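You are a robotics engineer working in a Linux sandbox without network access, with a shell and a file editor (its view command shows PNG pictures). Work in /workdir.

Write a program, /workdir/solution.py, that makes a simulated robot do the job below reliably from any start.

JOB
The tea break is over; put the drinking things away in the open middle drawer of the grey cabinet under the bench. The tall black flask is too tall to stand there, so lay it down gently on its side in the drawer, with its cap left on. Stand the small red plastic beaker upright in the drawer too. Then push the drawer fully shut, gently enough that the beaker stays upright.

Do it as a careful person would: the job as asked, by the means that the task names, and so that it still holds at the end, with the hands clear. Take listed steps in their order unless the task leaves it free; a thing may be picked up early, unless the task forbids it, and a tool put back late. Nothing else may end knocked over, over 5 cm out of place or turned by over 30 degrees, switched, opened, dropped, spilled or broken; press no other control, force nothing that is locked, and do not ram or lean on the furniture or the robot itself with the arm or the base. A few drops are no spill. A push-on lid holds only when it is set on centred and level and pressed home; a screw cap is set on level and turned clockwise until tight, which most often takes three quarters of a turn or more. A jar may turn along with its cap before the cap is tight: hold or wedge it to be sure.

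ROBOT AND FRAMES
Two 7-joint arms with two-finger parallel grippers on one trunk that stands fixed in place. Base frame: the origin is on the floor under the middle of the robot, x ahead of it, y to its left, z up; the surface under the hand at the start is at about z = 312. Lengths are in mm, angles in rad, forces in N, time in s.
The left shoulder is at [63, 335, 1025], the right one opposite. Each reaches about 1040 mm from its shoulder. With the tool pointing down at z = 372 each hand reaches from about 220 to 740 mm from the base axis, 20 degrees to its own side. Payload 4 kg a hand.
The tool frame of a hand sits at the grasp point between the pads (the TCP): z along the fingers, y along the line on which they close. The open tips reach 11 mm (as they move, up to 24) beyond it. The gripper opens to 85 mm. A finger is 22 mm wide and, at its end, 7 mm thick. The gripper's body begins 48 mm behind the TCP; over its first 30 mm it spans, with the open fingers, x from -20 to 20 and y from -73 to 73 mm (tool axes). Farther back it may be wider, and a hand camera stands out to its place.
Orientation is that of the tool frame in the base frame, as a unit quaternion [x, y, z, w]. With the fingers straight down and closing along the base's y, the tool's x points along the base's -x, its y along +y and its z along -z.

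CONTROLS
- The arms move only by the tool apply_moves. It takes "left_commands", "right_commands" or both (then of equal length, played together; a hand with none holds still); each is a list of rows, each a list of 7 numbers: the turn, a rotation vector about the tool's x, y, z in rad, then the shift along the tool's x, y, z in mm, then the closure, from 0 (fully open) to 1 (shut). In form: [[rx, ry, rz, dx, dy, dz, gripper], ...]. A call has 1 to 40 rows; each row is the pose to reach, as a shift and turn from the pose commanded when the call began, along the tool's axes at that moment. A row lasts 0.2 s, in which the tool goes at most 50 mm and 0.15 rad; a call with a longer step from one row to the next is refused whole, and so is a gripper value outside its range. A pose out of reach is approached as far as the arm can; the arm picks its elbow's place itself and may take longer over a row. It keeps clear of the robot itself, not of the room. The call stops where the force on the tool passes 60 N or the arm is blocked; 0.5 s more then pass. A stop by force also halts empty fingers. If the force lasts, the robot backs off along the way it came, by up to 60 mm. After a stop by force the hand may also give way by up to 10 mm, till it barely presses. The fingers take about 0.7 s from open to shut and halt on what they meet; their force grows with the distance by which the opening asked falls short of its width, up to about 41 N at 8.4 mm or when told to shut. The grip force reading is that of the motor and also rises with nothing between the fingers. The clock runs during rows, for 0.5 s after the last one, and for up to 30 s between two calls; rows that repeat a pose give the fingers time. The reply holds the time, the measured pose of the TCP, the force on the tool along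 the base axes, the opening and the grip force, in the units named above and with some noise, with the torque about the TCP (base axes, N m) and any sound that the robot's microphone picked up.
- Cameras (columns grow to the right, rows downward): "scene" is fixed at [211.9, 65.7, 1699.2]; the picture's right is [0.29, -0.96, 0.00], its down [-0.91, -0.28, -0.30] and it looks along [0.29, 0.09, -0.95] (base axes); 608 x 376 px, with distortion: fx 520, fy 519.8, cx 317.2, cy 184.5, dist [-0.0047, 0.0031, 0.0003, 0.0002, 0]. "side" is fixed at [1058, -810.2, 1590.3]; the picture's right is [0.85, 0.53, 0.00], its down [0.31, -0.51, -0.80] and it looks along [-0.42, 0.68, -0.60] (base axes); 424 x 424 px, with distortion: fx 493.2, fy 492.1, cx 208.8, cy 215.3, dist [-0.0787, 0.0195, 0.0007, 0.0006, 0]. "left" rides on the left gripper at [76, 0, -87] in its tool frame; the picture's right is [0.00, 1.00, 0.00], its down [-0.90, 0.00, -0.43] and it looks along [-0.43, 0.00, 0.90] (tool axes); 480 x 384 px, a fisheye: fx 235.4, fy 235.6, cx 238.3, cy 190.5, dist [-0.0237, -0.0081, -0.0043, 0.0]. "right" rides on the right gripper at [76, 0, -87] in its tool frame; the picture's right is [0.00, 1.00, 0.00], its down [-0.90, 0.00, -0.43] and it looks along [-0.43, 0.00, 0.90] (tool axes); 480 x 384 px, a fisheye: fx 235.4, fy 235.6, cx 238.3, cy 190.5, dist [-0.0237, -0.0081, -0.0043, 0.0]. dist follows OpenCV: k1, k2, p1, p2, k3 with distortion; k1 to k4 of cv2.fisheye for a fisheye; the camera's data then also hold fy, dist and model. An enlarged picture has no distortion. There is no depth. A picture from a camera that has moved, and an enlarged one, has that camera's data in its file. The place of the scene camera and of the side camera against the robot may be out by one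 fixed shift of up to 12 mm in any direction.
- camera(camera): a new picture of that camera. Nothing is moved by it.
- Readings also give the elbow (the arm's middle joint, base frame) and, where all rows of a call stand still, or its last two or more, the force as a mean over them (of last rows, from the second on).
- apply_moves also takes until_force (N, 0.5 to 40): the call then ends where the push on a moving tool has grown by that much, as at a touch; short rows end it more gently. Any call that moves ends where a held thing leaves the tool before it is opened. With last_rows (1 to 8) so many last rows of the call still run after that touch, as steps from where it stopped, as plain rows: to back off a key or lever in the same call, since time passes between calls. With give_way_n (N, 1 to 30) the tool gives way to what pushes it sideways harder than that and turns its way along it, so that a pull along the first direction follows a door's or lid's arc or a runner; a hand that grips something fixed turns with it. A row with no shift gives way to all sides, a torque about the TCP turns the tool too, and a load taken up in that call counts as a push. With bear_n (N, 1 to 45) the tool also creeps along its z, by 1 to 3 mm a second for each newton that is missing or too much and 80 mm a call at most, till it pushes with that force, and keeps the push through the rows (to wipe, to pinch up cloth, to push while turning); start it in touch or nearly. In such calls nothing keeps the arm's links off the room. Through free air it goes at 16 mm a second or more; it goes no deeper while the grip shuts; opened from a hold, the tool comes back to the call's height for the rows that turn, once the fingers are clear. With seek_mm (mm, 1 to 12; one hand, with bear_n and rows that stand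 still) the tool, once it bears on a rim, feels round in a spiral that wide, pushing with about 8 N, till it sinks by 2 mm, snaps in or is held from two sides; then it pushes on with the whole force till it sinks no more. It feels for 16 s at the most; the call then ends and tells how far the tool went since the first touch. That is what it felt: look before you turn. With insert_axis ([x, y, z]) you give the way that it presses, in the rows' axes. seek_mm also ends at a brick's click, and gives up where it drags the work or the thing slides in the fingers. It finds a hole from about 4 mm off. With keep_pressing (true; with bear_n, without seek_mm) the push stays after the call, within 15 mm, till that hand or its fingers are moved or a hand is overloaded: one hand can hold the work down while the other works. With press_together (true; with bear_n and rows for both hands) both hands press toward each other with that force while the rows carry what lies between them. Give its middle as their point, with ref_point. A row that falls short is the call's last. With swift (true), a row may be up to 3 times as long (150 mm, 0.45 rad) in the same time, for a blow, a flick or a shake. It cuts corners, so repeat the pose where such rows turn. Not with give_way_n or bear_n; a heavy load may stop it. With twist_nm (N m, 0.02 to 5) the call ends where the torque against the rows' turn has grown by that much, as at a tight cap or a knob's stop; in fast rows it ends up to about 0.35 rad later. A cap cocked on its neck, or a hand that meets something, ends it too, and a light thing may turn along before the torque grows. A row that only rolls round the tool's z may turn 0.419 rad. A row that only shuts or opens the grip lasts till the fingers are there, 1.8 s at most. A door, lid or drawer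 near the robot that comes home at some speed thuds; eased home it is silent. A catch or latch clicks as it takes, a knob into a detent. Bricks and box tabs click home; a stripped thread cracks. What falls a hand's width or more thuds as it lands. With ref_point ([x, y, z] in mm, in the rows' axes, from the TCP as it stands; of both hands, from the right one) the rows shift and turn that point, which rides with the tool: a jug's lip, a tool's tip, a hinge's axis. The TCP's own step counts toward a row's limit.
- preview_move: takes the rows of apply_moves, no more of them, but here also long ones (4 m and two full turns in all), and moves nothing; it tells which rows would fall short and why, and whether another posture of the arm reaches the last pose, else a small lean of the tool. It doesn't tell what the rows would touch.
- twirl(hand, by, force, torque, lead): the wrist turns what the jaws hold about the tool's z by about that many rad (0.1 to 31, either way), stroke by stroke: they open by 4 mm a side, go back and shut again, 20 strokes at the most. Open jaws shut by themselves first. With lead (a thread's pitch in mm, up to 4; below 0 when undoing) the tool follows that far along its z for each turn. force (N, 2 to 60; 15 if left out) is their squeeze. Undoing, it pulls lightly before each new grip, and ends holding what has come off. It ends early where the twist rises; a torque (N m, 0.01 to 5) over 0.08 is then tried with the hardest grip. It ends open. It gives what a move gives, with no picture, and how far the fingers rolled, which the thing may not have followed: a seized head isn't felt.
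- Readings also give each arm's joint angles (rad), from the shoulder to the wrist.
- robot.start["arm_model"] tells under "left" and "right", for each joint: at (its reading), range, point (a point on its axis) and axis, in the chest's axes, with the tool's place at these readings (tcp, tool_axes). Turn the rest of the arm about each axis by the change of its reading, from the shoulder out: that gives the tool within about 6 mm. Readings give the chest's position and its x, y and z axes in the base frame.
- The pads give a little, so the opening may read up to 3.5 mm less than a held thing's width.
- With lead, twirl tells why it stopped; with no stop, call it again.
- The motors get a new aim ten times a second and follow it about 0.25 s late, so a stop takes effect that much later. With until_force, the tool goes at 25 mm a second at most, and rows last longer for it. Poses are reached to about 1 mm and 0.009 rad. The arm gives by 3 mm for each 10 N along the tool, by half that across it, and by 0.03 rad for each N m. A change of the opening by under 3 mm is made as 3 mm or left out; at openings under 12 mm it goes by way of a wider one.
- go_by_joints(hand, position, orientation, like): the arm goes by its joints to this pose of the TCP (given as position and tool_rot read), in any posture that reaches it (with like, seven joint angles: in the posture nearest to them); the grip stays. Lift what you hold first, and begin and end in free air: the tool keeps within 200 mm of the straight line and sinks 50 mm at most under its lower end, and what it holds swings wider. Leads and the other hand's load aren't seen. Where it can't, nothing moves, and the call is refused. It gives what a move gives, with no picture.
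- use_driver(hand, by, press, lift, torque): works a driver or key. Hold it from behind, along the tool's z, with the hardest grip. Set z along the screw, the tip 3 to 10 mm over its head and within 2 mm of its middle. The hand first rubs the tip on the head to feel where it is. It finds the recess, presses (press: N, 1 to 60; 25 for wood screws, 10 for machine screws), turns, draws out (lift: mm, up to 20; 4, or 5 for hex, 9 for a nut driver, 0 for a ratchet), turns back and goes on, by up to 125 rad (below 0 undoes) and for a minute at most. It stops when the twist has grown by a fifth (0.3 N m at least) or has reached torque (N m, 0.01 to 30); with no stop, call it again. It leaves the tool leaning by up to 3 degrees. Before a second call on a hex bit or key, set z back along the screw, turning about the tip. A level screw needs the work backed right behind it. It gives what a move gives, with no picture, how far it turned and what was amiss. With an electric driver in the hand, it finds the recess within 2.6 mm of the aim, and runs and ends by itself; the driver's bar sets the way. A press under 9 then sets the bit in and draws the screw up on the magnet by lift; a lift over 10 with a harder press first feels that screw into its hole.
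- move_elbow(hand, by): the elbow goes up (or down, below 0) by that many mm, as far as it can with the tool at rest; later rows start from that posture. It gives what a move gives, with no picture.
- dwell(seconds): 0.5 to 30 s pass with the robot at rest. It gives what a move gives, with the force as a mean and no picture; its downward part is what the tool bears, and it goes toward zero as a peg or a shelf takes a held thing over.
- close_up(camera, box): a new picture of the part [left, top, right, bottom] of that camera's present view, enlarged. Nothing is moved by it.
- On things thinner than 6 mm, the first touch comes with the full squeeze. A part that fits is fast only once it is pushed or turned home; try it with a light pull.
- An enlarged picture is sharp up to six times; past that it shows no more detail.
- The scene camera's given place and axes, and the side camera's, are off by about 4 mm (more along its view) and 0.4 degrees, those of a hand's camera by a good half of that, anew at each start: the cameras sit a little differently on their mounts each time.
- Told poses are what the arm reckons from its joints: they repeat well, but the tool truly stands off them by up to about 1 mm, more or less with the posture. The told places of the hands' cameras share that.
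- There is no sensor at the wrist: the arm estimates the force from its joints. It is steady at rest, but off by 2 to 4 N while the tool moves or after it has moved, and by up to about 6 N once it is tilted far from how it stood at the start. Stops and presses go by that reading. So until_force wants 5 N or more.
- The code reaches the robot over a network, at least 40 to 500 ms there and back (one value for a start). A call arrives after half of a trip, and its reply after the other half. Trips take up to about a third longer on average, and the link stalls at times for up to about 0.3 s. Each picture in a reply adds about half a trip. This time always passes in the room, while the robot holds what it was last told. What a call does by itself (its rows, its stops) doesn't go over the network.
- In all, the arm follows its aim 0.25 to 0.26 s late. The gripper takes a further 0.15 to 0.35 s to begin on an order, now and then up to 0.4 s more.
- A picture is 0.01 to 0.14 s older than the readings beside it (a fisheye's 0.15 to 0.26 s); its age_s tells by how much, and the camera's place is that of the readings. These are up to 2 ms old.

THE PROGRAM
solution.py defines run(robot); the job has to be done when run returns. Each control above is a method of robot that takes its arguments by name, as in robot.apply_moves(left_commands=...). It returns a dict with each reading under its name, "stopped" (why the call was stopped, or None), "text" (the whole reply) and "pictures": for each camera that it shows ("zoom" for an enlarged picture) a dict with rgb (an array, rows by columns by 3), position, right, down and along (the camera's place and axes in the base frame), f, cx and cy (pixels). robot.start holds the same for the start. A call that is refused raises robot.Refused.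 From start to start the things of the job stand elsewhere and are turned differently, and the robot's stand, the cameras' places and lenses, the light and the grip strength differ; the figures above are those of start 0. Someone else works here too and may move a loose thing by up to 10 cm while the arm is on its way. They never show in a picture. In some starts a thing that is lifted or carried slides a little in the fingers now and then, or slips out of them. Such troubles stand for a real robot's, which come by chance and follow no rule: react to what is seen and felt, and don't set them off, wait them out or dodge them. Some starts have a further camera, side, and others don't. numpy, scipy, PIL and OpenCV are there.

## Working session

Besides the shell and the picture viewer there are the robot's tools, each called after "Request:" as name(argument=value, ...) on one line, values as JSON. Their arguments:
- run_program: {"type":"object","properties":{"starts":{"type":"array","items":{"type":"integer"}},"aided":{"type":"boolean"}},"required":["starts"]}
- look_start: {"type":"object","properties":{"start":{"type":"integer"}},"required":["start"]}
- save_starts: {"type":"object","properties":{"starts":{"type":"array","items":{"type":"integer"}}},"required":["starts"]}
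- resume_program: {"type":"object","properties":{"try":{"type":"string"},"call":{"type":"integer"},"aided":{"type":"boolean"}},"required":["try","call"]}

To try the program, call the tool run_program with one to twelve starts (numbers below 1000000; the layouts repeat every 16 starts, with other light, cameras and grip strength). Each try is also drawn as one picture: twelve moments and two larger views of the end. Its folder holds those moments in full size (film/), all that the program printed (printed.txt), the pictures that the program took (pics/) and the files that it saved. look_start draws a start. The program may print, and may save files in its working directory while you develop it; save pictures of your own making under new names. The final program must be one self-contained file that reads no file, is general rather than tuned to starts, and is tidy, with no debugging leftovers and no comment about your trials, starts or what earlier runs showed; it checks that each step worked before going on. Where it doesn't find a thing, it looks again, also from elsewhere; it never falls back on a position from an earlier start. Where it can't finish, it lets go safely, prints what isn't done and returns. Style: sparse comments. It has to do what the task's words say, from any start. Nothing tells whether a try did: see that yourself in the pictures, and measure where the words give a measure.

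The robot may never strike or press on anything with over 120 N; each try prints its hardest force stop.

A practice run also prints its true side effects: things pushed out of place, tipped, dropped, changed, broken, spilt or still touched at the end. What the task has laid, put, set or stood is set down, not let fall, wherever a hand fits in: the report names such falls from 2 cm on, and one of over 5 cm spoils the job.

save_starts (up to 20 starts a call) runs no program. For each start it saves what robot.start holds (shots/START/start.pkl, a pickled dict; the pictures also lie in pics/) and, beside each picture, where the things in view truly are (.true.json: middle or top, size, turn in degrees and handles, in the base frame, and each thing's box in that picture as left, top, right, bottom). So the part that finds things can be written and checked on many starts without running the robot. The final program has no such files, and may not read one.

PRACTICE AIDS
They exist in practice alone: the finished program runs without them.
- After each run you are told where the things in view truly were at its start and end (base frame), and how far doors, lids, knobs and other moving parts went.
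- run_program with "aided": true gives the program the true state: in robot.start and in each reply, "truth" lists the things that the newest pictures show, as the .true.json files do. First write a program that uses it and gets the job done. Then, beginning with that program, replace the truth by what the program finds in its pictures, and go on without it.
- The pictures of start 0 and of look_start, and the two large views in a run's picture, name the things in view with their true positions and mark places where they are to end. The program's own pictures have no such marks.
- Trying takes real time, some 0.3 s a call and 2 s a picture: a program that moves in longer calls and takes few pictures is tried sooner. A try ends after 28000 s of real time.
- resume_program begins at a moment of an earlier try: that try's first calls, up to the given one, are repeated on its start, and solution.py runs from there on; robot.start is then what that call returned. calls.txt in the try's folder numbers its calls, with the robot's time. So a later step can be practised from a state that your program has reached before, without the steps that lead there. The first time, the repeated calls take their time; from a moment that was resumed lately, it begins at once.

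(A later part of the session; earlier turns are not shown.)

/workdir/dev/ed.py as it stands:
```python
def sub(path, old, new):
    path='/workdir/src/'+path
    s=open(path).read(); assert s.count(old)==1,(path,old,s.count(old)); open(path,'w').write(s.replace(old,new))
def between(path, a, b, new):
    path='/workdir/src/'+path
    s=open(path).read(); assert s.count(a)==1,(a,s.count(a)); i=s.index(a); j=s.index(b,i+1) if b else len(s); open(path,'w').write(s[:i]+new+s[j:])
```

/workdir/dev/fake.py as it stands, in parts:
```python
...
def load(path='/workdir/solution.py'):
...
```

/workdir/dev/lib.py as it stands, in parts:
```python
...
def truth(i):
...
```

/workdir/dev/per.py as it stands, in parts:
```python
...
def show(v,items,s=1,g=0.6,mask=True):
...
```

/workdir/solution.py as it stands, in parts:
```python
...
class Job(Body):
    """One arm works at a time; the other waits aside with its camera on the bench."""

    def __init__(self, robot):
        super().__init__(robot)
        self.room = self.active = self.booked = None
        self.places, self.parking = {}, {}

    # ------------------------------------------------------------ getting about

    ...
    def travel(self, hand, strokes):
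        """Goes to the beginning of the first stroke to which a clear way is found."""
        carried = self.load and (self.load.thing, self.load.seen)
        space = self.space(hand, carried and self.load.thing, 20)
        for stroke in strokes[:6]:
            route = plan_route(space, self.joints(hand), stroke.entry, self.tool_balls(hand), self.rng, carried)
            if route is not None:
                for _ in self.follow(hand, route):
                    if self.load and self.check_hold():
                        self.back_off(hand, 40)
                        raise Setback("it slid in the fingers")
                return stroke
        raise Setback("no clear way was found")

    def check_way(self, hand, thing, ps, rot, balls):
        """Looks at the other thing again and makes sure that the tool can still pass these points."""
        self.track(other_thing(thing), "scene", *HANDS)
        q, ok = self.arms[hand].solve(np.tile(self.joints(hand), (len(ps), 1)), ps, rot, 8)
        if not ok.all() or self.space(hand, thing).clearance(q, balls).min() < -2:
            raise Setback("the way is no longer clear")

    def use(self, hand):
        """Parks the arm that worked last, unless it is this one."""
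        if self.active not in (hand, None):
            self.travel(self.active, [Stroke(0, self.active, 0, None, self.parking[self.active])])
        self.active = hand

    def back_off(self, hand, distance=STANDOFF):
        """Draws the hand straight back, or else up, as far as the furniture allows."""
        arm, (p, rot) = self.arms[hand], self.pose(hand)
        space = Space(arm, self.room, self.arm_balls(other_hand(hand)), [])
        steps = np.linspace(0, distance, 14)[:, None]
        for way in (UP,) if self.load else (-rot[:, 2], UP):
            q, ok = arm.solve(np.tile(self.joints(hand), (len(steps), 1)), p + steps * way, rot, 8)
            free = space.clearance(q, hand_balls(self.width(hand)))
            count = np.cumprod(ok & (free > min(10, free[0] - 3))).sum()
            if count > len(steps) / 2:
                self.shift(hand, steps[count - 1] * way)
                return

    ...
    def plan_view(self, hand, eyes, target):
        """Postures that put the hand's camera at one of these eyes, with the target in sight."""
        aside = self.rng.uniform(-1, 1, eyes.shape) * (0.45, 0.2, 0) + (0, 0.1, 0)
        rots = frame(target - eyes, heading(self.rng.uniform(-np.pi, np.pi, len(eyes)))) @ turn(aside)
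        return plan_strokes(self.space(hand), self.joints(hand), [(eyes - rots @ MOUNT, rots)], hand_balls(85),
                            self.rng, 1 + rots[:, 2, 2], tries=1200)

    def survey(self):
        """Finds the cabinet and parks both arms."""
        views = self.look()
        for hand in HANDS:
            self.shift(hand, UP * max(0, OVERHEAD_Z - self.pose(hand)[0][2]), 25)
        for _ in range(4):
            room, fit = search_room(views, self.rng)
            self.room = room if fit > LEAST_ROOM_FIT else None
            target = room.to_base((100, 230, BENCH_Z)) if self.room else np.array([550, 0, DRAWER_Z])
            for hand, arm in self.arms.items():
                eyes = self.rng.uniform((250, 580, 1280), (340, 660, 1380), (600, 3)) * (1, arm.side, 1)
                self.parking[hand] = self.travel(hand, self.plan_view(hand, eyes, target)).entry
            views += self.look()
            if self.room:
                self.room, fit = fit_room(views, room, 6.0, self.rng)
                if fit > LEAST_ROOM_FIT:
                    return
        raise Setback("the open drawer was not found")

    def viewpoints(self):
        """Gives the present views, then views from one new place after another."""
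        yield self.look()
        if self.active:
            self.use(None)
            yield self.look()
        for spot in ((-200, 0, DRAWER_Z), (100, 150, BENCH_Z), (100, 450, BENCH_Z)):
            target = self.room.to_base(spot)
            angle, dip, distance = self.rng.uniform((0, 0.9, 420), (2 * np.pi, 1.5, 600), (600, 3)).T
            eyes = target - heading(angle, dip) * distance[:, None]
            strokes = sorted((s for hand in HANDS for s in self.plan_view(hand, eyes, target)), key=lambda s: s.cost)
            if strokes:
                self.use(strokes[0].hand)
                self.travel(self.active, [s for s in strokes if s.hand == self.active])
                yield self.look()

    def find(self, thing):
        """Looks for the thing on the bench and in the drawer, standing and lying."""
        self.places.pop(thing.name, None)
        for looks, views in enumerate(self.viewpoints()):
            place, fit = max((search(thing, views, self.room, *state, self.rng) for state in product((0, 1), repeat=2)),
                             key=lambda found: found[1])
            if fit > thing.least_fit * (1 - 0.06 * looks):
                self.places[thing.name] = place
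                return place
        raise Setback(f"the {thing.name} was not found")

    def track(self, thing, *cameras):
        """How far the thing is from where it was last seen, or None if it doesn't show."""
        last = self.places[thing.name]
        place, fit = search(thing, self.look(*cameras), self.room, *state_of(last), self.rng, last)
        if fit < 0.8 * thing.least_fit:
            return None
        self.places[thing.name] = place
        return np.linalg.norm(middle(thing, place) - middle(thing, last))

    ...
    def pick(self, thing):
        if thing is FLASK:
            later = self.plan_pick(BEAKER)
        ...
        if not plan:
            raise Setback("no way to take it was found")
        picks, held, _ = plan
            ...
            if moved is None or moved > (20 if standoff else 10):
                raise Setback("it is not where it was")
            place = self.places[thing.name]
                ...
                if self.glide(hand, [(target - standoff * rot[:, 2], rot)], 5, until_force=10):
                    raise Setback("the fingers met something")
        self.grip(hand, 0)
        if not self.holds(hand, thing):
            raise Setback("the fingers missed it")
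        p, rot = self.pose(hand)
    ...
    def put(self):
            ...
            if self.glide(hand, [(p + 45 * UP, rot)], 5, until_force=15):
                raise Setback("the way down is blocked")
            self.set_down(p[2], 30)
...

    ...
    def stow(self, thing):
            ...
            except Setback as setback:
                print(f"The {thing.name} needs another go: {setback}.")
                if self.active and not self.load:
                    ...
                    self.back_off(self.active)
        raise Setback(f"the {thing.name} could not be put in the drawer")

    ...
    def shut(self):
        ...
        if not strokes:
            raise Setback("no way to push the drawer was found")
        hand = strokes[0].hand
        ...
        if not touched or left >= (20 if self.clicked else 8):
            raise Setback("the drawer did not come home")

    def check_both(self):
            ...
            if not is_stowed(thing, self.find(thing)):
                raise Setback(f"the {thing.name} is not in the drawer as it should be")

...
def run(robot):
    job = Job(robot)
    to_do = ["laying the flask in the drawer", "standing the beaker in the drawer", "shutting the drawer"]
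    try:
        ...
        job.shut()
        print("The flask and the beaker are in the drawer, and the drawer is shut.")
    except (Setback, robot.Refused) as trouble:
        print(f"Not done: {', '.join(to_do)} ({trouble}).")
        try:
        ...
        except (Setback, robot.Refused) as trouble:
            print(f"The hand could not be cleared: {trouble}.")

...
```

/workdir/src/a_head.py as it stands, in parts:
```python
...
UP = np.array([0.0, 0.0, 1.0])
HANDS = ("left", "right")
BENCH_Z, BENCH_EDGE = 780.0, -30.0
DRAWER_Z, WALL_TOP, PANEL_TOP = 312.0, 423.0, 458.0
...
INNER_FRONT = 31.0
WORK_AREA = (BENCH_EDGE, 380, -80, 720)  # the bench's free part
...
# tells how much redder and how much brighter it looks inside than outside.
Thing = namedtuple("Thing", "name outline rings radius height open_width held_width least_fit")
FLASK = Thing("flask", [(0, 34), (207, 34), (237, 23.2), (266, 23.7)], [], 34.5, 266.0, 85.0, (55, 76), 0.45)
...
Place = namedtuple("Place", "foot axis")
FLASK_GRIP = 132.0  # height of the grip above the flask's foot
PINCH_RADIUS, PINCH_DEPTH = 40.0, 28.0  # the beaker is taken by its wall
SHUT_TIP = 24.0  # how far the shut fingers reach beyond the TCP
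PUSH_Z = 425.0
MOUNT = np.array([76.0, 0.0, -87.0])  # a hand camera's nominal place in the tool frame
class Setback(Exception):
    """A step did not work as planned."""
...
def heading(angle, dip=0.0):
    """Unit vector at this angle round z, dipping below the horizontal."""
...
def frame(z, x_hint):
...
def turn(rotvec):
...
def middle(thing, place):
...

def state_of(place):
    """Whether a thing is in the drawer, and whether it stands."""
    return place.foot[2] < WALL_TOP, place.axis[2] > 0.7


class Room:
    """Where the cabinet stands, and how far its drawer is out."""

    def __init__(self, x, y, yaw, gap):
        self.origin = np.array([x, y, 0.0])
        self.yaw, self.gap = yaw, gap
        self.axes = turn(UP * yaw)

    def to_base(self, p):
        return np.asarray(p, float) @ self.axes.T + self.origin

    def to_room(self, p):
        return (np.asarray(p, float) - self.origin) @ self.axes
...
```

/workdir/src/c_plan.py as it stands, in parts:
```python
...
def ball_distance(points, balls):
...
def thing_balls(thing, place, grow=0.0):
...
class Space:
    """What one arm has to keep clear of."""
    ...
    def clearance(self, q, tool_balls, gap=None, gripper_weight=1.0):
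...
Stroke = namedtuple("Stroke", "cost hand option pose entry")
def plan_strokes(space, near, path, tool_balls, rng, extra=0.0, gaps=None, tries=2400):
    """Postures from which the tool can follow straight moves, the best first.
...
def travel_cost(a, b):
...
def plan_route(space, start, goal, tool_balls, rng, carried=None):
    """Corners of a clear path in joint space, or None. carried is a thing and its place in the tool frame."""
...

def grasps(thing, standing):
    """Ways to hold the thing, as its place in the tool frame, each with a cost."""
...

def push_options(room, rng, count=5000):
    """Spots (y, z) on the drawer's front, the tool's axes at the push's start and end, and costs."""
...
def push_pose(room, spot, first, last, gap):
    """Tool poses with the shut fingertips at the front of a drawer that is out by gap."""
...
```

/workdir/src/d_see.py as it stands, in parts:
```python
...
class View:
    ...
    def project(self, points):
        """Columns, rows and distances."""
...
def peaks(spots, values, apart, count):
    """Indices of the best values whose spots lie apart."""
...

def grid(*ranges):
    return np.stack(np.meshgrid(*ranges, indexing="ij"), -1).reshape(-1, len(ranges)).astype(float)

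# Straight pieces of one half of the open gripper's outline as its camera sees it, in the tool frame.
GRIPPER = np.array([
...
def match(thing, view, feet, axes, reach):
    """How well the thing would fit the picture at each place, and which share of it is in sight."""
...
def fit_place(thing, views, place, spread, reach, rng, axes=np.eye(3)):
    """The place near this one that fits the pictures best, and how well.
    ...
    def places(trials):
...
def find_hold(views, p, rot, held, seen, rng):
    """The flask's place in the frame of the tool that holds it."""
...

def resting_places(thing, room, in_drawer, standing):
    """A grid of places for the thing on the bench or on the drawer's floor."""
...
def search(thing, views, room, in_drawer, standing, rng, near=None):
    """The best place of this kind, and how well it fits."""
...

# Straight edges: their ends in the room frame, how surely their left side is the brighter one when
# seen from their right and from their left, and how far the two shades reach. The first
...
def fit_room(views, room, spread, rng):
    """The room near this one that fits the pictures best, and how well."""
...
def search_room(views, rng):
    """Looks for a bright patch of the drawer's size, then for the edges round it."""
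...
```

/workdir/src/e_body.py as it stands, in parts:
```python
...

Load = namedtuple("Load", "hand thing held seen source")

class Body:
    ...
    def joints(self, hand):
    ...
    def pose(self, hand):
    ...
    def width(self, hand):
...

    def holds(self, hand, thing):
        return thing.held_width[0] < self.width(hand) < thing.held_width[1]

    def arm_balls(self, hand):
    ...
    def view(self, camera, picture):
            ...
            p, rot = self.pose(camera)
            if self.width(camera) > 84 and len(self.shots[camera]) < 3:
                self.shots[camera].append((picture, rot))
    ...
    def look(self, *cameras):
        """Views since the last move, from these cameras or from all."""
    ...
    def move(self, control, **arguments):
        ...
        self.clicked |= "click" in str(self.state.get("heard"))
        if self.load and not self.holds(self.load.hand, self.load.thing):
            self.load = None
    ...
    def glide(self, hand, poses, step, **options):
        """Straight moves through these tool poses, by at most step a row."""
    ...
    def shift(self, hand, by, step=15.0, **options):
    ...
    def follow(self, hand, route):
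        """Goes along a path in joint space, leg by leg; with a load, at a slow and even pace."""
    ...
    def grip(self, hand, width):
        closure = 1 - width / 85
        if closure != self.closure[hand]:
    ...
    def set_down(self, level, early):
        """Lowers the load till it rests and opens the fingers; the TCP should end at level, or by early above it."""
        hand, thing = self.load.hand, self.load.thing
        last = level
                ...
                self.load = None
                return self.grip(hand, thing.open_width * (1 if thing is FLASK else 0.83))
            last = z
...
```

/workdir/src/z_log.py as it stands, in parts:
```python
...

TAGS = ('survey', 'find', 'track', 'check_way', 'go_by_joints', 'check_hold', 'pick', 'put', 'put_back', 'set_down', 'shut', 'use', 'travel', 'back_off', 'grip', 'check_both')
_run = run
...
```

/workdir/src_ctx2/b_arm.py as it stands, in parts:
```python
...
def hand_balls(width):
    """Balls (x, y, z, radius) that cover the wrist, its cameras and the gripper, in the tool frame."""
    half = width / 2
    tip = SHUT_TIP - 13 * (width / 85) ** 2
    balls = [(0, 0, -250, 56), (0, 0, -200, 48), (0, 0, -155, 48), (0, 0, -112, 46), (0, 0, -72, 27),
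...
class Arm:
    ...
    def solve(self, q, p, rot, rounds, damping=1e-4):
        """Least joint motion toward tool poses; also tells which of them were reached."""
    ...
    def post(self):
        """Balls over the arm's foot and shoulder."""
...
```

```bash
cd /workdir/dev; python - <<'E'
from ed import *
between('a_head.py','Thing = namedtuple','FLASK_GRIP =','''Thing = namedtuple("Thing", "name outline rings radius height least_fit")
FLASK = Thing("flask", [(0, 34), (207, 34), (237, 23.2), (266, 23.7)], [], 34.5, 266.0, 0.45)
BEAKER = Thing("beaker", [(0, 38.5), (64, 41)], [(68.5, 40.3, 0.6, -0.4), (68.5, 45.5, 0, 0.5), (4, 38, 0.7, 0)],
               45.5, 68.0, 0.34)
THINGS = (FLASK, BEAKER)
Place = namedtuple("Place", "foot axis")
State = namedtuple("State", "in_drawer stance")
UPRIGHT, LYING, UPENDED = 1, 0, -1
''')
sub('a_head.py','''PINCH_RADIUS, PINCH_DEPTH = 40.0, 28.0  # the beaker is taken by its wall
''','''OPEN = 85.0
''')
between('a_head.py','def state_of(','class Room','''def state_of(place):
    return State(place.foot[2] < WALL_TOP, round(place.axis[2] / 1.4))


def grid(*ranges):
    return np.stack(np.meshgrid(*ranges, indexing="ij"), -1).reshape(-1, len(ranges)).astype(float)


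def lay_out(thing, room, state, spots, angles):
    """Places of the thing at rest, its middle over these spots (room x, y); lying, it points at the angles (room)."""
    rise = thing.height / 2 if state.stance else (thing.radius + thing.outline[0][1]) / 2
    level = np.full(len(spots), rise + (DRAWER_Z if state.in_drawer else BENCH_Z))
    axes = heading(angles + room.yaw, -state.stance * np.pi / 2)
    return Place(room.to_base(np.column_stack([spots, level])) - axes * thing.height / 2, axes)


''')
between('d_see.py','def grid(','# Straight pieces','')
between('d_see.py','def resting_places(','# Straight edges','''def search(thing, views, room, state, rng, near=None):
    """The best place for the thing in this state, and how well it fits."""
    x0, x1, y0, y1 = (INNER_FRONT + 30 - room.gap, 0, -135, 140) if state.in_drawer else WORK_AREA
    step, angles = (9, [0]) if state.stance else (13, np.radians(np.arange(0, 360, 12 if thing is FLASK else 24)))
    trials = grid(np.arange(x0, x1, step), np.arange(y0, y1, step), angles)
    if near is not None:
        trials = trials[np.linalg.norm(trials[:, :2] - room.to_room(middle(thing, near))[:2], axis=1) < 170]
    feet, axes = lay_out(thing, room, state, trials[:, :2], trials[:, 2])
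    values = np.zeros(len(feet))
    for view, part in product(views, np.array_split(np.arange(len(feet)), len(feet) // 2000 + 1)):
        fit, shown = match(thing, view, feet[part], axes[part], 8.0 if state.stance and view.on_hand else 12.0)
        values[part] += fit * np.sqrt(shown)
    guesses = [Place(feet[k], axes[k]) for k in peaks(feet, values, 30, 3)] + [near] * (near is not None)
    spread = (7, 7, 0, 0, 0, 0 if state.stance else 0.1)
    return max((fit_place(thing, views, guess, spread, 10.0, rng) for guess in guesses), key=lambda found: found[1])


''')
between('c_plan.py','def grasps(','def push_options(','''# held is the thing's place in the tool frame; the fingers should come to rest between the widths.
Grasp = namedtuple("Grasp", "cost held opening widths for_drawer")


def grasps(thing, stance):
    """Ways to hold the thing, the cheapest first."""
    if thing is FLASK:
        axes = [(0.0, heading(0.0)), (2.5, heading(0.0, 0.2)) if stance else (0.5, heading(np.pi))]
        return [Grasp(cost, Place(-FLASK_GRIP * axis, axis), OPEN, (35, 76), True) for cost, axis in axes]
    ways = []
    # The beaker is pinched by its wall, at some depth under the rim and 14 mm from the fingertips.
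    for (lean, depth), way, side in product(((0, 14), (15, 14), (30, 14), (45, 9)), (1, -1), (1, -1)):
        if stance != UPENDED and (lean or way > 0):
            axis = turn((0, way * np.radians(lean), 0)) @ -UP
            foot = (0, side * 40, SHUT_TIP - 14) - (BEAKER.height - depth) * axis
            ways.append(Grasp(lean / 12, Place(foot, axis), 34.0, (0.8, 16), True))
    # One that has fallen over can also be taken across its narrow end, to be turned on the bench.
    if stance != UPRIGHT:
        lean, height = (90, 24) if stance == LYING else (135, 17)
        for way in (1, -1):
            axis = turn((0, way * np.radians(lean), 0)) @ -UP
            ways.append(Grasp(4.0, Place(-height * axis, axis), OPEN, (66, 83), False))
    return ways


def holding(held, feet, axes, hints):
    """Tool poses that bring a held thing to these places; the fingers point toward the hints as far as they can."""
    own = frame(held.axis, UP if abs(held.axis[2]) < 0.8 else (0, 1, 0))
    rots = frame(axes, hints) @ own.T
    return feet - rots @ held.foot, rots


def pick_options(held, place):
    across = frame(place.axis, UP if abs(place.axis[2]) < 0.7 else (1, 0, 0))
    hints = heading(np.radians(np.arange(0, 360, 10))) @ across.T
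    return holding(held, place.foot, np.tile(place.axis, (len(hints), 1)), hints)


def rest_options(thing, held, room, state, taken):
    """Tool poses that bring the held thing to rest in this state, clear of the balls taken, and their costs."""
    front = INNER_FRONT - room.gap
    if not state.in_drawer:
        xs, ys = (70, 120, 170) if state.stance else [120], np.arange(20, 341, 64)
    elif state.stance:
        xs, ys = np.linspace(front + 75, -120, 4), (-98, -80, -40, 0, 40, 80, 98)
    else:
        xs, ys = [(front - 44) / 2], (-65, -45, 45, 65)
    if state.stance:
        angles, rolls = [0], np.radians(np.arange(0, 360, 20))
    elif thing is FLASK:
        angles, rolls = (0, np.pi), (0, -0.2, 0.2)  # along the runners, so that it does not roll when the drawer moves
    else:
        angles, rolls = np.pi - room.yaw + np.array([-0.5, 0, 0.5]), [0]  # its mouth toward the robot
    options = grid(xs, ys, angles, rolls)
    feet, axes = lay_out(thing, room, state, options[:, :2], options[:, 2])
    hints = turn(axes * options[:, 3:]) @ (room.axes[:, 0] if state.stance else -UP)
    balls = [thing_balls(thing, Place(*place)) for place in zip(feet, axes)]
    apart = np.array([(ball_distance(own[:, :3], taken) - own[:, 3]).min() for own in balls])
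    costs = np.maximum(0, 50 - apart) / 10
    if state.in_drawer:
        side = np.abs(options[:, 1])
        costs += np.abs(side - 80) / 80 if state.stance else (65 - side) / 20 + 6 * np.abs(options[:, 3])
    ok = apart > 8
    return (*holding(held, feet[ok], axes[ok], hints[ok]), costs[ok]) if ok.any() else ([], [], [])


''')
sub('e_body.py','"hand thing held seen source")','"hand thing grasp seen")  # seen is the thing\'s place in the tool frame, with its sag')
sub('e_body.py','''    def holds(self, hand, thing):
        return thing.held_width[0] < self.width(hand) < thing.held_width[1]''','''    def holds(self, hand, grasp):
        return grasp.widths[0] < self.width(hand) < grasp.widths[1]''')
sub('e_body.py','self.holds(self.load.hand, self.load.thing)','self.holds(self.load.hand, self.load.grasp)')
sub('e_body.py','hand, thing = self.load.hand, self.load.thing','hand, _, grasp, _ = self.load')
sub('e_body.py','thing.open_width * (1 if thing is FLASK else 0.83)','grasp.opening')
sub('e_body.py','1 - width / 85','1 - width / OPEN')
sub('e_body.py','self.width(camera) > 84','self.width(camera) > OPEN - 1')
sub('b_arm.py','(width / 85)','(width / OPEN)')
E
cat > ../src/f_job.py <<'E'
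# ---------------------------------------------------------------- the job

STANDOFF, LIFT, DESCENT = 130.0, 50.0, 250.0
OVERHEAD_Z = 1210.0
LEAST_ROOM_FIT = 0.3
ATTEMPTS = 10
ON_BENCH = [State(False, UPRIGHT), State(False, LYING)]  # where a thing is set down to be gripped anew


def other_hand(hand):
    return HANDS[hand == "left"]


def other_thing(thing):
    return THINGS[thing is FLASK]


def stowed(thing):
    return State(True, LYING if thing is FLASK else UPRIGHT)


def rise_for(state):
    return DESCENT if state.in_drawer else LIFT


class Job(Body):
    """One arm works at a time; the other waits aside with its camera on the bench."""

    def __init__(self, robot):
        super().__init__(robot)
        self.room = self.active = self.booked = None
        self.places, self.parking = {}, {}

    # ------------------------------------------------------------ getting about

    def space(self, hand, skip=None, grow=0.0, parked=False):
        other = self.arms[other_hand(hand)]
        q = self.parking[other.hand] if parked else self.joints(other.hand)
        centres, radii, _ = other.balls(q[None], hand_balls(OPEN))
        balls, boxes = [np.vstack([np.column_stack([centres[0], radii]), other.post()]) + (0, 0, 0, 15)], []
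        for thing in (thing for thing in THINGS if thing is not skip):
            place = self.places.get(thing.name)
            if place is None:
                boxes.append((*WORK_AREA, BENCH_Z, BENCH_Z + thing.height))
            else:
                balls.append(thing_balls(thing, place, 0 if state_of(place).in_drawer else grow))
        return Space(self.arms[hand], self.room, np.vstack(balls), boxes)

    def tool_balls(self, hand):
        balls = [hand_balls(self.width(hand))]
        if self.load:
            balls += [thing_balls(self.load.thing, place) for place in (self.load.grasp.held, self.load.seen)]
        return np.vstack(balls)

    def travel(self, hand, strokes):
        """Goes to the beginning of the first stroke to which a clear way is found."""
        carried = self.load and (self.load.thing, self.load.seen)
        space = self.space(hand, carried and self.load.thing, 20)
        for stroke in strokes[:6]:
            route = plan_route(space, self.joints(hand), stroke.entry, self.tool_balls(hand), self.rng, carried)
            if route is not None:
                for _ in self.follow(hand, route):
                    if self.load and self.has_slid():
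                        self.back_off(hand, 40)
                        raise Setback("it slid in the fingers")
                return stroke
        raise Setback("no clear way was found")

    def check_way(self, hand, thing, ps, rot, balls):
        """Looks at the other thing again and makes sure that the tool can still pass these points."""
        self.track(other_thing(thing), "scene", *HANDS)
        q, ok = self.arms[hand].solve(np.tile(self.joints(hand), (len(ps), 1)), ps, rot, 8)
        if not ok.all() or self.space(hand, thing).clearance(q, balls).min() < -2:
            raise Setback("the way is no longer clear")

    def use(self, hand):
        """Parks the arm that worked last, unless it is this one."""
        if self.active not in (hand, None):
            self.travel(self.active, [Stroke(0, self.active, 0, None, self.parking[self.active])])
        self.active = hand

    def back_off(self, hand, distance=STANDOFF):
        """Draws the hand straight back, or else up, as far as the furniture allows."""
        arm, (p, rot) = self.arms[hand], self.pose(hand)
        space = Space(arm, self.room, self.arm_balls(other_hand(hand)), [])
        steps = np.linspace(0, distance, 14)[:, None]
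        for way in (UP,) if self.load else (-rot[:, 2], UP):
            q, ok = arm.solve(np.tile(self.joints(hand), (len(steps), 1)), p + steps * way, rot, 8)
            free = space.clearance(q, hand_balls(self.width(hand)))
            count = np.cumprod(ok & (free > min(10, free[0] - 3))).sum()
            if count > len(steps) / 2:
                self.shift(hand, steps[count - 1] * way)
                return

    # ------------------------------------------------------------ finding

    def plan_view(self, hand, eyes, target):
        """Postures that put the hand's camera at one of these eyes, with the target in sight."""
        aside = self.rng.uniform(-1, 1, eyes.shape) * (0.45, 0.2, 0) + (0, 0.1, 0)
        rots = frame(target - eyes, heading(self.rng.uniform(-np.pi, np.pi, len(eyes)))) @ turn(aside)
        return plan_strokes(self.space(hand), self.joints(hand), [(eyes - rots @ MOUNT, rots)], hand_balls(OPEN),
                            self.rng, 1 + rots[:, 2, 2], tries=1200)

    def survey(self):
        """Finds the cabinet and parks both arms."""
        views = self.look()
        for hand in HANDS:
            self.shift(hand, UP * max(0, OVERHEAD_Z - self.pose(hand)[0][2]), 25)
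        for _ in range(4):
            room, fit = search_room(views, self.rng)
            self.room = room if fit > LEAST_ROOM_FIT else None
            target = room.to_base((100, 230, BENCH_Z)) if self.room else np.array([550, 0, DRAWER_Z])
            for hand, arm in self.arms.items():
                eyes = self.rng.uniform((250, 580, 1280), (340, 660, 1380), (600, 3)) * (1, arm.side, 1)
                self.parking[hand] = self.travel(hand, self.plan_view(hand, eyes, target)).entry
            views += self.look()
            if self.room:
                self.room, fit = fit_room(views, room, 6.0, self.rng)
                if fit > LEAST_ROOM_FIT:
                    return
        raise Setback("the open drawer was not found")

    def viewpoints(self):
        """Gives the present views, then views from one new place after another."""
        yield self.look()
        if self.active:
            self.use(None)
            yield self.look()
        for spot in ((-200, 0, DRAWER_Z), (100, 150, BENCH_Z), (100, 450, BENCH_Z)):
            target = self.room.to_base(spot)
            angle, dip, distance = self.rng.uniform((0, 0.9, 420), (2 * np.pi, 1.5, 600), (600, 3)).T
            eyes = target - heading(angle, dip) * distance[:, None]
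            strokes = sorted((s for hand in HANDS for s in self.plan_view(hand, eyes, target)), key=lambda s: s.cost)
            if strokes:
                self.use(strokes[0].hand)
                self.travel(self.active, [s for s in strokes if s.hand == self.active])
                yield self.look()

    def find(self, thing):
        """Looks for the thing on the bench and in the drawer, in any stance, and tells its state."""
        self.places.pop(thing.name, None)
        states = [State(*state) for state in product((False, True), (UPRIGHT, LYING, UPENDED)[:2 + (thing is BEAKER)])]
        for looks, views in enumerate(self.viewpoints()):
            place, fit = max((search(thing, views, self.room, state, self.rng) for state in states), key=lambda found: found[1])
            if fit > thing.least_fit * (1 - 0.06 * looks):
                self.places[thing.name] = place
                return state_of(place)
        raise Setback(f"the {thing.name} was not found")

    def track(self, thing, *cameras):
        """How far the thing is from where it was last seen, or None if it doesn't show."""
        last = self.places[thing.name]
        place, fit = search(thing, self.look(*cameras), self.room, state_of(last), self.rng, last)
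        if fit < 0.75 * thing.least_fit:
            return None
        self.places[thing.name] = place
        return np.linalg.norm(np.array([place.foot - last.foot, middle(thing, place) - middle(thing, last)]), axis=1).max()

    def has_slid(self):
        """Sees how the flask sits in the fingers, and tells whether it has slid along them."""
        hand, thing, grasp, seen = self.load
        if thing is not FLASK:
            return False
        seen = find_hold(self.look("scene", *HANDS), *self.pose(hand), grasp.held, seen, self.rng)
        slide = seen.foot @ seen.axis - grasp.held.foot @ grasp.held.axis
        if abs(slide) > 15:
            grasp = grasp._replace(held=Place(grasp.held.foot + slide * grasp.held.axis, grasp.held.axis))
        self.load = Load(hand, thing, grasp, seen)
        return abs(slide) > 15

    # ------------------------------------------------------------ stowing

    def plan_rest(self, hand, thing, grasp, state, near):
        """Ways down with the held thing that leave it in this state."""
        if state.in_drawer and not grasp.for_drawer or thing is BEAKER and not state.stance and grasp.for_drawer:
            return []
        other = other_thing(thing)
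        taken = [self.places[other.name]] + [self.booked] * (other is BEAKER and self.booked is not None)
        ps, rots, costs = rest_options(thing, grasp.held, self.room, state, np.vstack([thing_balls(other, p) for p in taken]))
        if not len(ps):
            return []
        path = [] if state.in_drawer else [(ps - rots[..., 2] * back, rots) for back in (80, 40)]
        path += [(ps + UP * rise, rots) for rise in np.arange(0, rise_for(state) + 1, 50)]
        strokes = plan_strokes(self.space(hand, thing, parked=True), near, path, hand_balls(grasp.opening),
                               self.rng, costs, tries=1200)
        return [stroke._replace(pose=(ps[stroke.option], rots[stroke.option])) for stroke in strokes]

    def plan_pick(self, thing, state):
        """Ways to pick the thing up from which it can be left in this state, their grasp, and the best way down."""
        place, best = self.places[thing.name], None
        for grasp, hand in product(grasps(thing, state_of(place).stance), HANDS):
            if best and grasp.cost + 2 > best[0][0].cost:
                break
            ps, rots = pick_options(grasp.held, place)
            path = [(ps + UP * rise, rots) for rise in np.arange(rise_for(state_of(place)), 0, -50)]
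            path += [(ps - rots[..., 2] * back, rots) for back in np.linspace(0, STANDOFF, 4)]
            picks = plan_strokes(self.space(hand, thing, parked=True), self.joints(hand), path, hand_balls(grasp.opening),
                                 self.rng, grasp.cost + 0.5 * (self.active not in (hand, None)), tries=1000)
            rests = picks and self.plan_rest(hand, thing, grasp, state, None)
            if not rests:
                continue
            ends, costs = np.array([rest.entry for rest in rests]), np.array([rest.cost for rest in rests])
            totals = np.array([costs + pick.cost + 0.5 * travel_cost(ends, pick.entry) for pick in picks])
            order = np.argsort(totals.min(1))
            if not best or totals.min() < best[0][0].cost:
                best = [picks[k]._replace(cost=totals[k].min()) for k in order], grasp, rests[totals[order[0]].argmin()]
        return best

    def book(self):
        """Keeps a place in the drawer free for the beaker."""
        plan, self.booked = self.plan_pick(BEAKER, stowed(BEAKER)), None
        if plan:
            _, grasp, (_, _, _, (p, rot), _) = plan
            self.booked = Place(p + rot @ grasp.held.foot, UP)

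    def pick(self, thing):
        now = state_of(self.places[thing.name])
        plans = (self.plan_pick(thing, state) for state in [stowed(thing)] + ON_BENCH[:2 - (now.stance == UPRIGHT)])
        plan = next(filter(None, plans), None)
        if not plan:
            raise Setback("no way to take it was found")
        picks, grasp, _ = plan
        hand = picks[0].hand
        self.use(hand)
        self.grip(hand, grasp.opening)
        rot = self.travel(hand, picks).pose[1]
        for standoff in (60, 0, None):
            moved = self.track(thing, hand)
            if moved is None or moved > (25 if standoff else 10):
                raise Setback("it is not where it was")
            place = self.places[thing.name]
            if standoff is not None:
                hint = rot @ frame(grasp.held.axis, UP if abs(grasp.held.axis[2]) < 0.8 else (0, 1, 0))[:, 0]
                target, rot = holding(grasp.held, place.foot, place.axis, hint)
                self.check_way(hand, thing, target - np.outer((60, 30, 0), rot[:, 2]), rot, self.tool_balls(hand))
                if self.glide(hand, [(target - standoff * rot[:, 2], rot)], 5, until_force=10):
                    raise Setback("the fingers met something")
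        self.grip(hand, 0)
        if not self.holds(hand, grasp):
            self.grip(hand, grasp.opening)
            raise Setback("the fingers missed it")
        del self.places[thing.name]
        self.load = Load(hand, thing, grasp, grasp.held)
        level = self.pose(hand)[0][2]
        if self.shift(hand, UP * rise_for(now), 10) or self.has_slid() and now == ON_BENCH[0]:
            self.set_down(level, rise_for(now) + 5)
            raise Setback("it slid in the fingers")

    def put(self, states):
        """Sets the load down in the first of these states that can be reached."""
        hand, thing, grasp, seen = self.load
        self.track(other_thing(thing), "scene", *HANDS)
        for state in states:
            sags = state.stance and seen.axis @ grasp.held.axis < 0.99
            strokes = not sags and self.plan_rest(hand, thing, grasp, state, self.joints(hand))
            if strokes:
                break
        else:
            raise Setback("no way to set it down was found")
        p, rot = self.travel(hand, strokes).pose
        balls = np.vstack([hand_balls(grasp.opening), thing_balls(thing, grasp.held)])
        self.check_way(hand, thing, p + np.outer(np.linspace(12, rise_for(state), 6), UP), rot, balls)
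        try:
            if self.glide(hand, [(p + 40 * UP, rot)], 5, until_force=15):
                raise Setback("the way down is blocked")
            self.set_down(p[2], 30)
        finally:
            if self.load or state.in_drawer:
                self.shift(hand, UP * (p[2] + rise_for(state) - self.pose(hand)[0][2]))
            else:
                self.back_off(hand)

    def stow(self, thing):
        for attempt in range(ATTEMPTS + 1):
            if not self.load and self.find(thing) == stowed(thing):
                return
            if attempt == ATTEMPTS:
                break
            try:
                if not self.load:
                    if thing is FLASK:
                        self.book()
                    self.pick(thing)
                self.put([stowed(thing)] + ON_BENCH)
            except Setback as setback:
                print(f"The {thing.name} needs another go: {setback}.")
                if self.active and not self.load:
                    self.back_off(self.active)
        raise Setback(f"the {thing.name} could not be put in the drawer")

    # ------------------------------------------------------------ shutting

    def shut(self):
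        room = self.room
        spots, firsts, lasts, costs = push_options(room, self.rng)
        gaps = list(np.linspace(0, room.gap, 9))
        path = [push_pose(room, spots, firsts, lasts, gap) for gap in gaps + [room.gap + 60]]
        balls = hand_balls(0)
        balls = balls[balls[:, 2] < -10]
        strokes = sorted((stroke for hand in HANDS for stroke in plan_strokes(
            self.space(hand, parked=True), self.joints(hand), path, balls, self.rng,
            costs + 0.7 * (hand != self.active), gaps + [room.gap], 4000)), key=lambda stroke: stroke.cost)
        if not strokes:
            raise Setback("no way to push the drawer was found")
        hand = strokes[0].hand
        self.use(hand)
        self.grip(hand, 0)
        k = self.travel(hand, [stroke for stroke in strokes if stroke.hand == hand]).option

        def at(gap):
            p, rot = push_pose(room, spots[k, None], firsts[k, None], lasts[k, None], gap)
            return p[0], rot[0]

        def gap_left():
            gaps = np.arange(-40, room.gap + 60)
            return gaps[np.argmin([np.linalg.norm(at(gap)[0] - self.pose(hand)[0]) for gap in gaps])]

        self.clicked = False
        self.glide(hand, [at(room.gap - 20)], 3, until_force=20)
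        self.glide(hand, [at(gap) for gap in np.linspace(gap_left(), 40, 9)], 5, until_force=20)
        for force in (12, 20):
            touched = self.glide(hand, [at(gap) for gap in np.linspace(gap_left(), -30, 5)], 1.5, until_force=force)
            left = gap_left()
            self.glide(hand, [at(left + 10)], 5)
            if touched and left < (20 if self.clicked else 8):
                break
        self.glide(hand, [at(min(left + way, room.gap + 60)) for way in (60, 120)], 15)
        if not touched or left >= (20 if self.clicked else 8):
            raise Setback("the drawer did not come home")

    def check_both(self):
        for thing in THINGS:
            if self.find(thing) != stowed(thing):
                raise Setback(f"the {thing.name} is not in the drawer as it should be")

    def let_go(self):
        if self.load:
            self.put(ON_BENCH)
        elif self.active:
            self.back_off(self.active)


def run(robot):
    job = Job(robot)
    to_do = ["laying the flask in the drawer", "standing the beaker in the drawer", "shutting the drawer"]
    try:
        job.survey()
        job.find(BEAKER)
        for thing in THINGS:
            job.stow(thing)
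            to_do.pop(0)
        job.check_both()
        job.shut()
        print("The flask and the beaker are in the drawer, and the drawer is shut.")
    except (Setback, robot.Refused) as trouble:
        print(f"Not done: {', '.join(to_do)} ({trouble}).")
        try:
            job.let_go()
        except (Setback, robot.Refused) as trouble:
            print(f"The hand could not be cleared: {trouble}.")
E
cd ..; sed -i "s/'check_hold'/'has_slid'/g" src/z_log.py
cat > src/y_topple.py <<'E'
open_inject = '''
def force(job, thing, ways, state, angles=None, spots=None):
    """dev: brings the thing into a state with given grasps"""
    global grasps, rest_options
    plain, plain_rest, plain_pick = grasps, rest_options, Job.plan_pick
    grasps = lambda t, s: ways
    def rest(thing, held, room, st, taken):
        n = 300
        xy = job.rng.uniform(*(((-280, -60), (-140, 90)) if st.in_drawer else ((70, 30), (170, 400))), (n, 2))
        feet, axes = lay_out(thing, room, st, xy, job.rng.uniform(0, 6.28) + job.rng.uniform(-1, 1, n) * spread)
        hints = heading(job.rng.uniform(0, 6.28, n)) if st.stance else np.tile(-UP, (n, 1))
        ok = ball_distance(feet, taken) > 100
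        return (*holding(held, feet[ok], axes[ok], hints[ok]), np.zeros(ok.sum()))
    rest_options = rest
    Job.plan_pick = lambda self, t, s: plain_pick(self, t, state)
    try:
        for spread in (1.5, 3.2, 3.2, 3.2):
            try:
                if not job.load:
                    job.find(thing)
                    job.pick(thing)
                job.load = job.load._replace(grasp=job.load.grasp._replace(for_drawer=None))
                job.put([state])
                return
            except Setback as e:
                print('rig', e)
                if job.active and not job.load: job.back_off(job.active)
    finally:
        grasps, rest_options, Job.plan_pick = plain, plain_rest, plain_pick

_plan_rest = Job.plan_rest
def plan_rest(self, hand, thing, grasp, state, near):
    if rest_options.__name__ == 'rest':
        grasp = grasp._replace(for_drawer=state.in_drawer)
        if state == (True, 0):
            return _plan_rest(self, hand, thing._replace(), grasp, state, near) if 0 else _rig_rest(self, hand, thing, grasp, state, near)
    return _plan_rest(self, hand, thing, grasp, state, near)
def _rig_rest(self, hand, thing, grasp, state, near):
    ps, rots, costs = rest_options(thing, grasp.held, self.room, state, thing_balls(FLASK, self.places['flask']))
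    return plan_strokes(self.space(hand, thing, parked=True), near, [(ps + UP * r, rots) for r in range(0, 251, 50)], hand_balls(grasp.opening), self.rng, costs)
Job.plan_rest = plan_rest

def shoot(job, robot, label):
    for k, views in enumerate(job.viewpoints()):
        t = robot.truth['red beaker']
        for camera, view in zip(job.cameras, views):
            u, v, distance = view.project(np.array(t['centre'], float))
            r = 85 * view.picture['f'] / distance
            h, w = view.layers.shape[:2]
            if r < u < w - r and r < v < h - r:
                robot.close_up(camera=camera, box=[int(u - r), int(v - r), int(u + r), int(v + r)])
        if k == 3: break
    print(label, t['tilt'], job.room.to_room(t['centre']))

def true_beaker(job, robot, guess):
    t = robot.truth['red beaker']
    return Place(np.array(t['centre']) - 34 * guess, guess)

def _run(robot):
    job = Job(robot)
    job.survey()
    job.find(BEAKER)
    job.find(FLASK)
    pinch = [g for g in grasps(BEAKER, 1) if g.cost > 3]
    force(job, BEAKER, pinch, State(False, LYING))
    shoot(job, robot, 'laid')
    if robot.truth['red beaker']['tilt'] > 60:
        force(job, BEAKER, grasps(BEAKER, UPENDED), State(False, UPENDED))
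        shoot(job, robot, 'upended')
'''
E
./build.sh z_log y_topple
```

```text
1374 solution.py
```

Request:
run_program(starts=[52,55], aided=true)

```text
start 52: the program ran to its end; ended at 336 s after 190 calls; force stops 0; side effects: red beaker tipped; picture: runs/016_start52/film.png
truly, at the start (base frame, mm): black flask middle [544.0, 248.0, 911.0], turned 6.0 degrees; middle grey cabinet drawer inside top [603.0, -61.0, 312.0], turned -45.0 degrees; red beaker middle [681.0, 213.0, 814.0], turned -132.0 degrees; middle grey cabinet drawer middle [558.0, -107.0, 348.0], slid to 400.0 (shut 0.0, open 455.0); flask cap middle [544.0, 248.0, 1035.0], turned 6.0 degrees
truly, at the end (base frame, mm): black flask middle [544.0, 248.0, 911.0], turned 6.0 degrees; middle grey cabinet drawer inside top [603.0, -61.0, 312.0], turned -45.0 degrees; red beaker middle [701.0, 236.0, 821.0], turned 12.0 degrees; middle grey cabinet drawer middle [558.0, -107.0, 348.0], slid to 400.0 (shut 0.0, open 455.0); flask cap middle [544.0, 248.0, 1035.0], turned 6.0 degrees
truly, parts that move: middle grey cabinet drawer slides from 0 (shut) to 455 (open) mm: 400 at the start, 400 to 400 on the way, 400 at the end; top grey cabinet drawer slides from 0 (shut) to 455 (open) mm: 0 at the start, 0 to 0 on the way, 0 at the end
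laid 88 [138.5 138.9 822. ]
rig it is not where it was
rig it is not where it was
rig it is not where it was
rig the fingers missed it
upended 88 [141.3 138.9 821. ]

start 55: the program ran to its end; ended at 264 s after 159 calls; force stops 0; side effects: red beaker tipped; picture: runs/016_start55/film.png
truly, at the start (base frame, mm): black flask middle [455.0, 336.0, 911.0], turned 167.0 degrees; middle grey cabinet drawer inside top [639.0, -97.0, 312.0], turned -45.0 degrees; red beaker middle [725.0, 210.0, 814.0], turned 142.0 degrees; middle grey cabinet drawer middle [593.0, -142.0, 348.0], slid to 400.0 (shut 0.0, open 455.0); flask cap middle [455.0, 336.0, 1035.0], turned 167.0 degrees
truly, at the end (base frame, mm): black flask middle [455.0, 336.0, 911.0], turned 167.0 degrees; middle grey cabinet drawer inside top [639.0, -97.0, 312.0], turned -45.0 degrees; red beaker middle [796.0, 145.0, 822.0], turned 82.0 degrees; middle grey cabinet drawer middle [593.0, -142.0, 348.0], slid to 400.0 (shut 0.0, open 455.0); flask cap middle [455.0, 336.0, 1035.0], turned 167.0 degrees
truly, parts that move: middle grey cabinet drawer slides from 0 (shut) to 455 (open) mm: 400 at the start, 400 to 400 on the way, 400 at the end; top grey cabinet drawer slides from 0 (shut) to 455 (open) mm: 0 at the start, 0 to 0 on the way, 0 at the end
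rig it is not where it was
laid 88 [147.4  58.1 822. ]
rig it is not where it was
rig no way to take it was found
rig no way to take it was found
rig no way to take it was found
upended 88 [147.4  58.1 822. ]
```

```bash
cd /workdir; ls; ls src dev runs; cat build.sh; wc -l src/*.py
```

```text
__pycache__
build.sh
dev
pics
runs
shots
solution.py
src
src_ctx2
start0
dev:
data.py
e_job0_old.py
ed.py
edgestat.py
fake.py
fitedge.py
fitgrip.py
fitshape.py
kin.py
lib.py
m.png
m_left0.png
m_left1.png
m_right0.png
m_right1.png
m_scene0.png
m_scene1.png
m_side0.png
m_side1.png
mont.py
ov.py
ov2.py
per.py
rect.py
replay.py
stats.py
summ.py
t1.py
t2.py
t3.py
t4.py
t5.py
t_class.py
t_hand.py
t_room.py
t_room2.py
t_things.py
tmp_s.py
trace.py
tri.py

runs:
003_start13
004_start13
005_start15
006_start0
006_start11
007_start17
007_start18
007_start19
007_start20
007_start21
007_start22
008_start18
009_start18
009_start20
009_start21
009_start22
009_start23
009_start24
009_start25
009_start26
010_start32
010_start33
011_start34
011_start35
011_start36
011_start37
011_start38
011_start39
011_start40
011_start41
011_start42
011_start43
011_start44
011_start45
012_start41
013_start32
014_start46
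014_start47
014_start48
014_start49
014_start50
014_start51
015_start52
015_start54
015_start55
015_start56
015_start57
015_start58
015_start60
015_start62
016_start52
016_start55

src:
a_head.py
b_arm.py
c_plan.py
d_see.py
e_body.py
e_job0.py
f_job.py
y_high.py
y_topple.py
z_log.py
#!/bin/bash
cd /workdir
python - "$@" <<'P'
import sys
parts=['a_head','b_arm','c_plan','d_see','e_body','f_job']+sys.argv[1:]
open('solution.py','w').write('\n\n\n'.join(open(f'src/{p}.py').read().strip('\n') for p in parts)+'\n')
P
python -m py_compile solution.py && python -m pyflakes solution.py 2>/dev/null; wc -l solution.py
  136 src/a_head.py
   76 src/b_arm.py
  241 src/c_plan.py
  291 src/d_see.py
  131 src/e_body.py
  289 src/e_job0.py
  360 src/f_job.py
   21 src/y_high.py
   70 src/y_topple.py
   61 src/z_log.py
 1676 total
```

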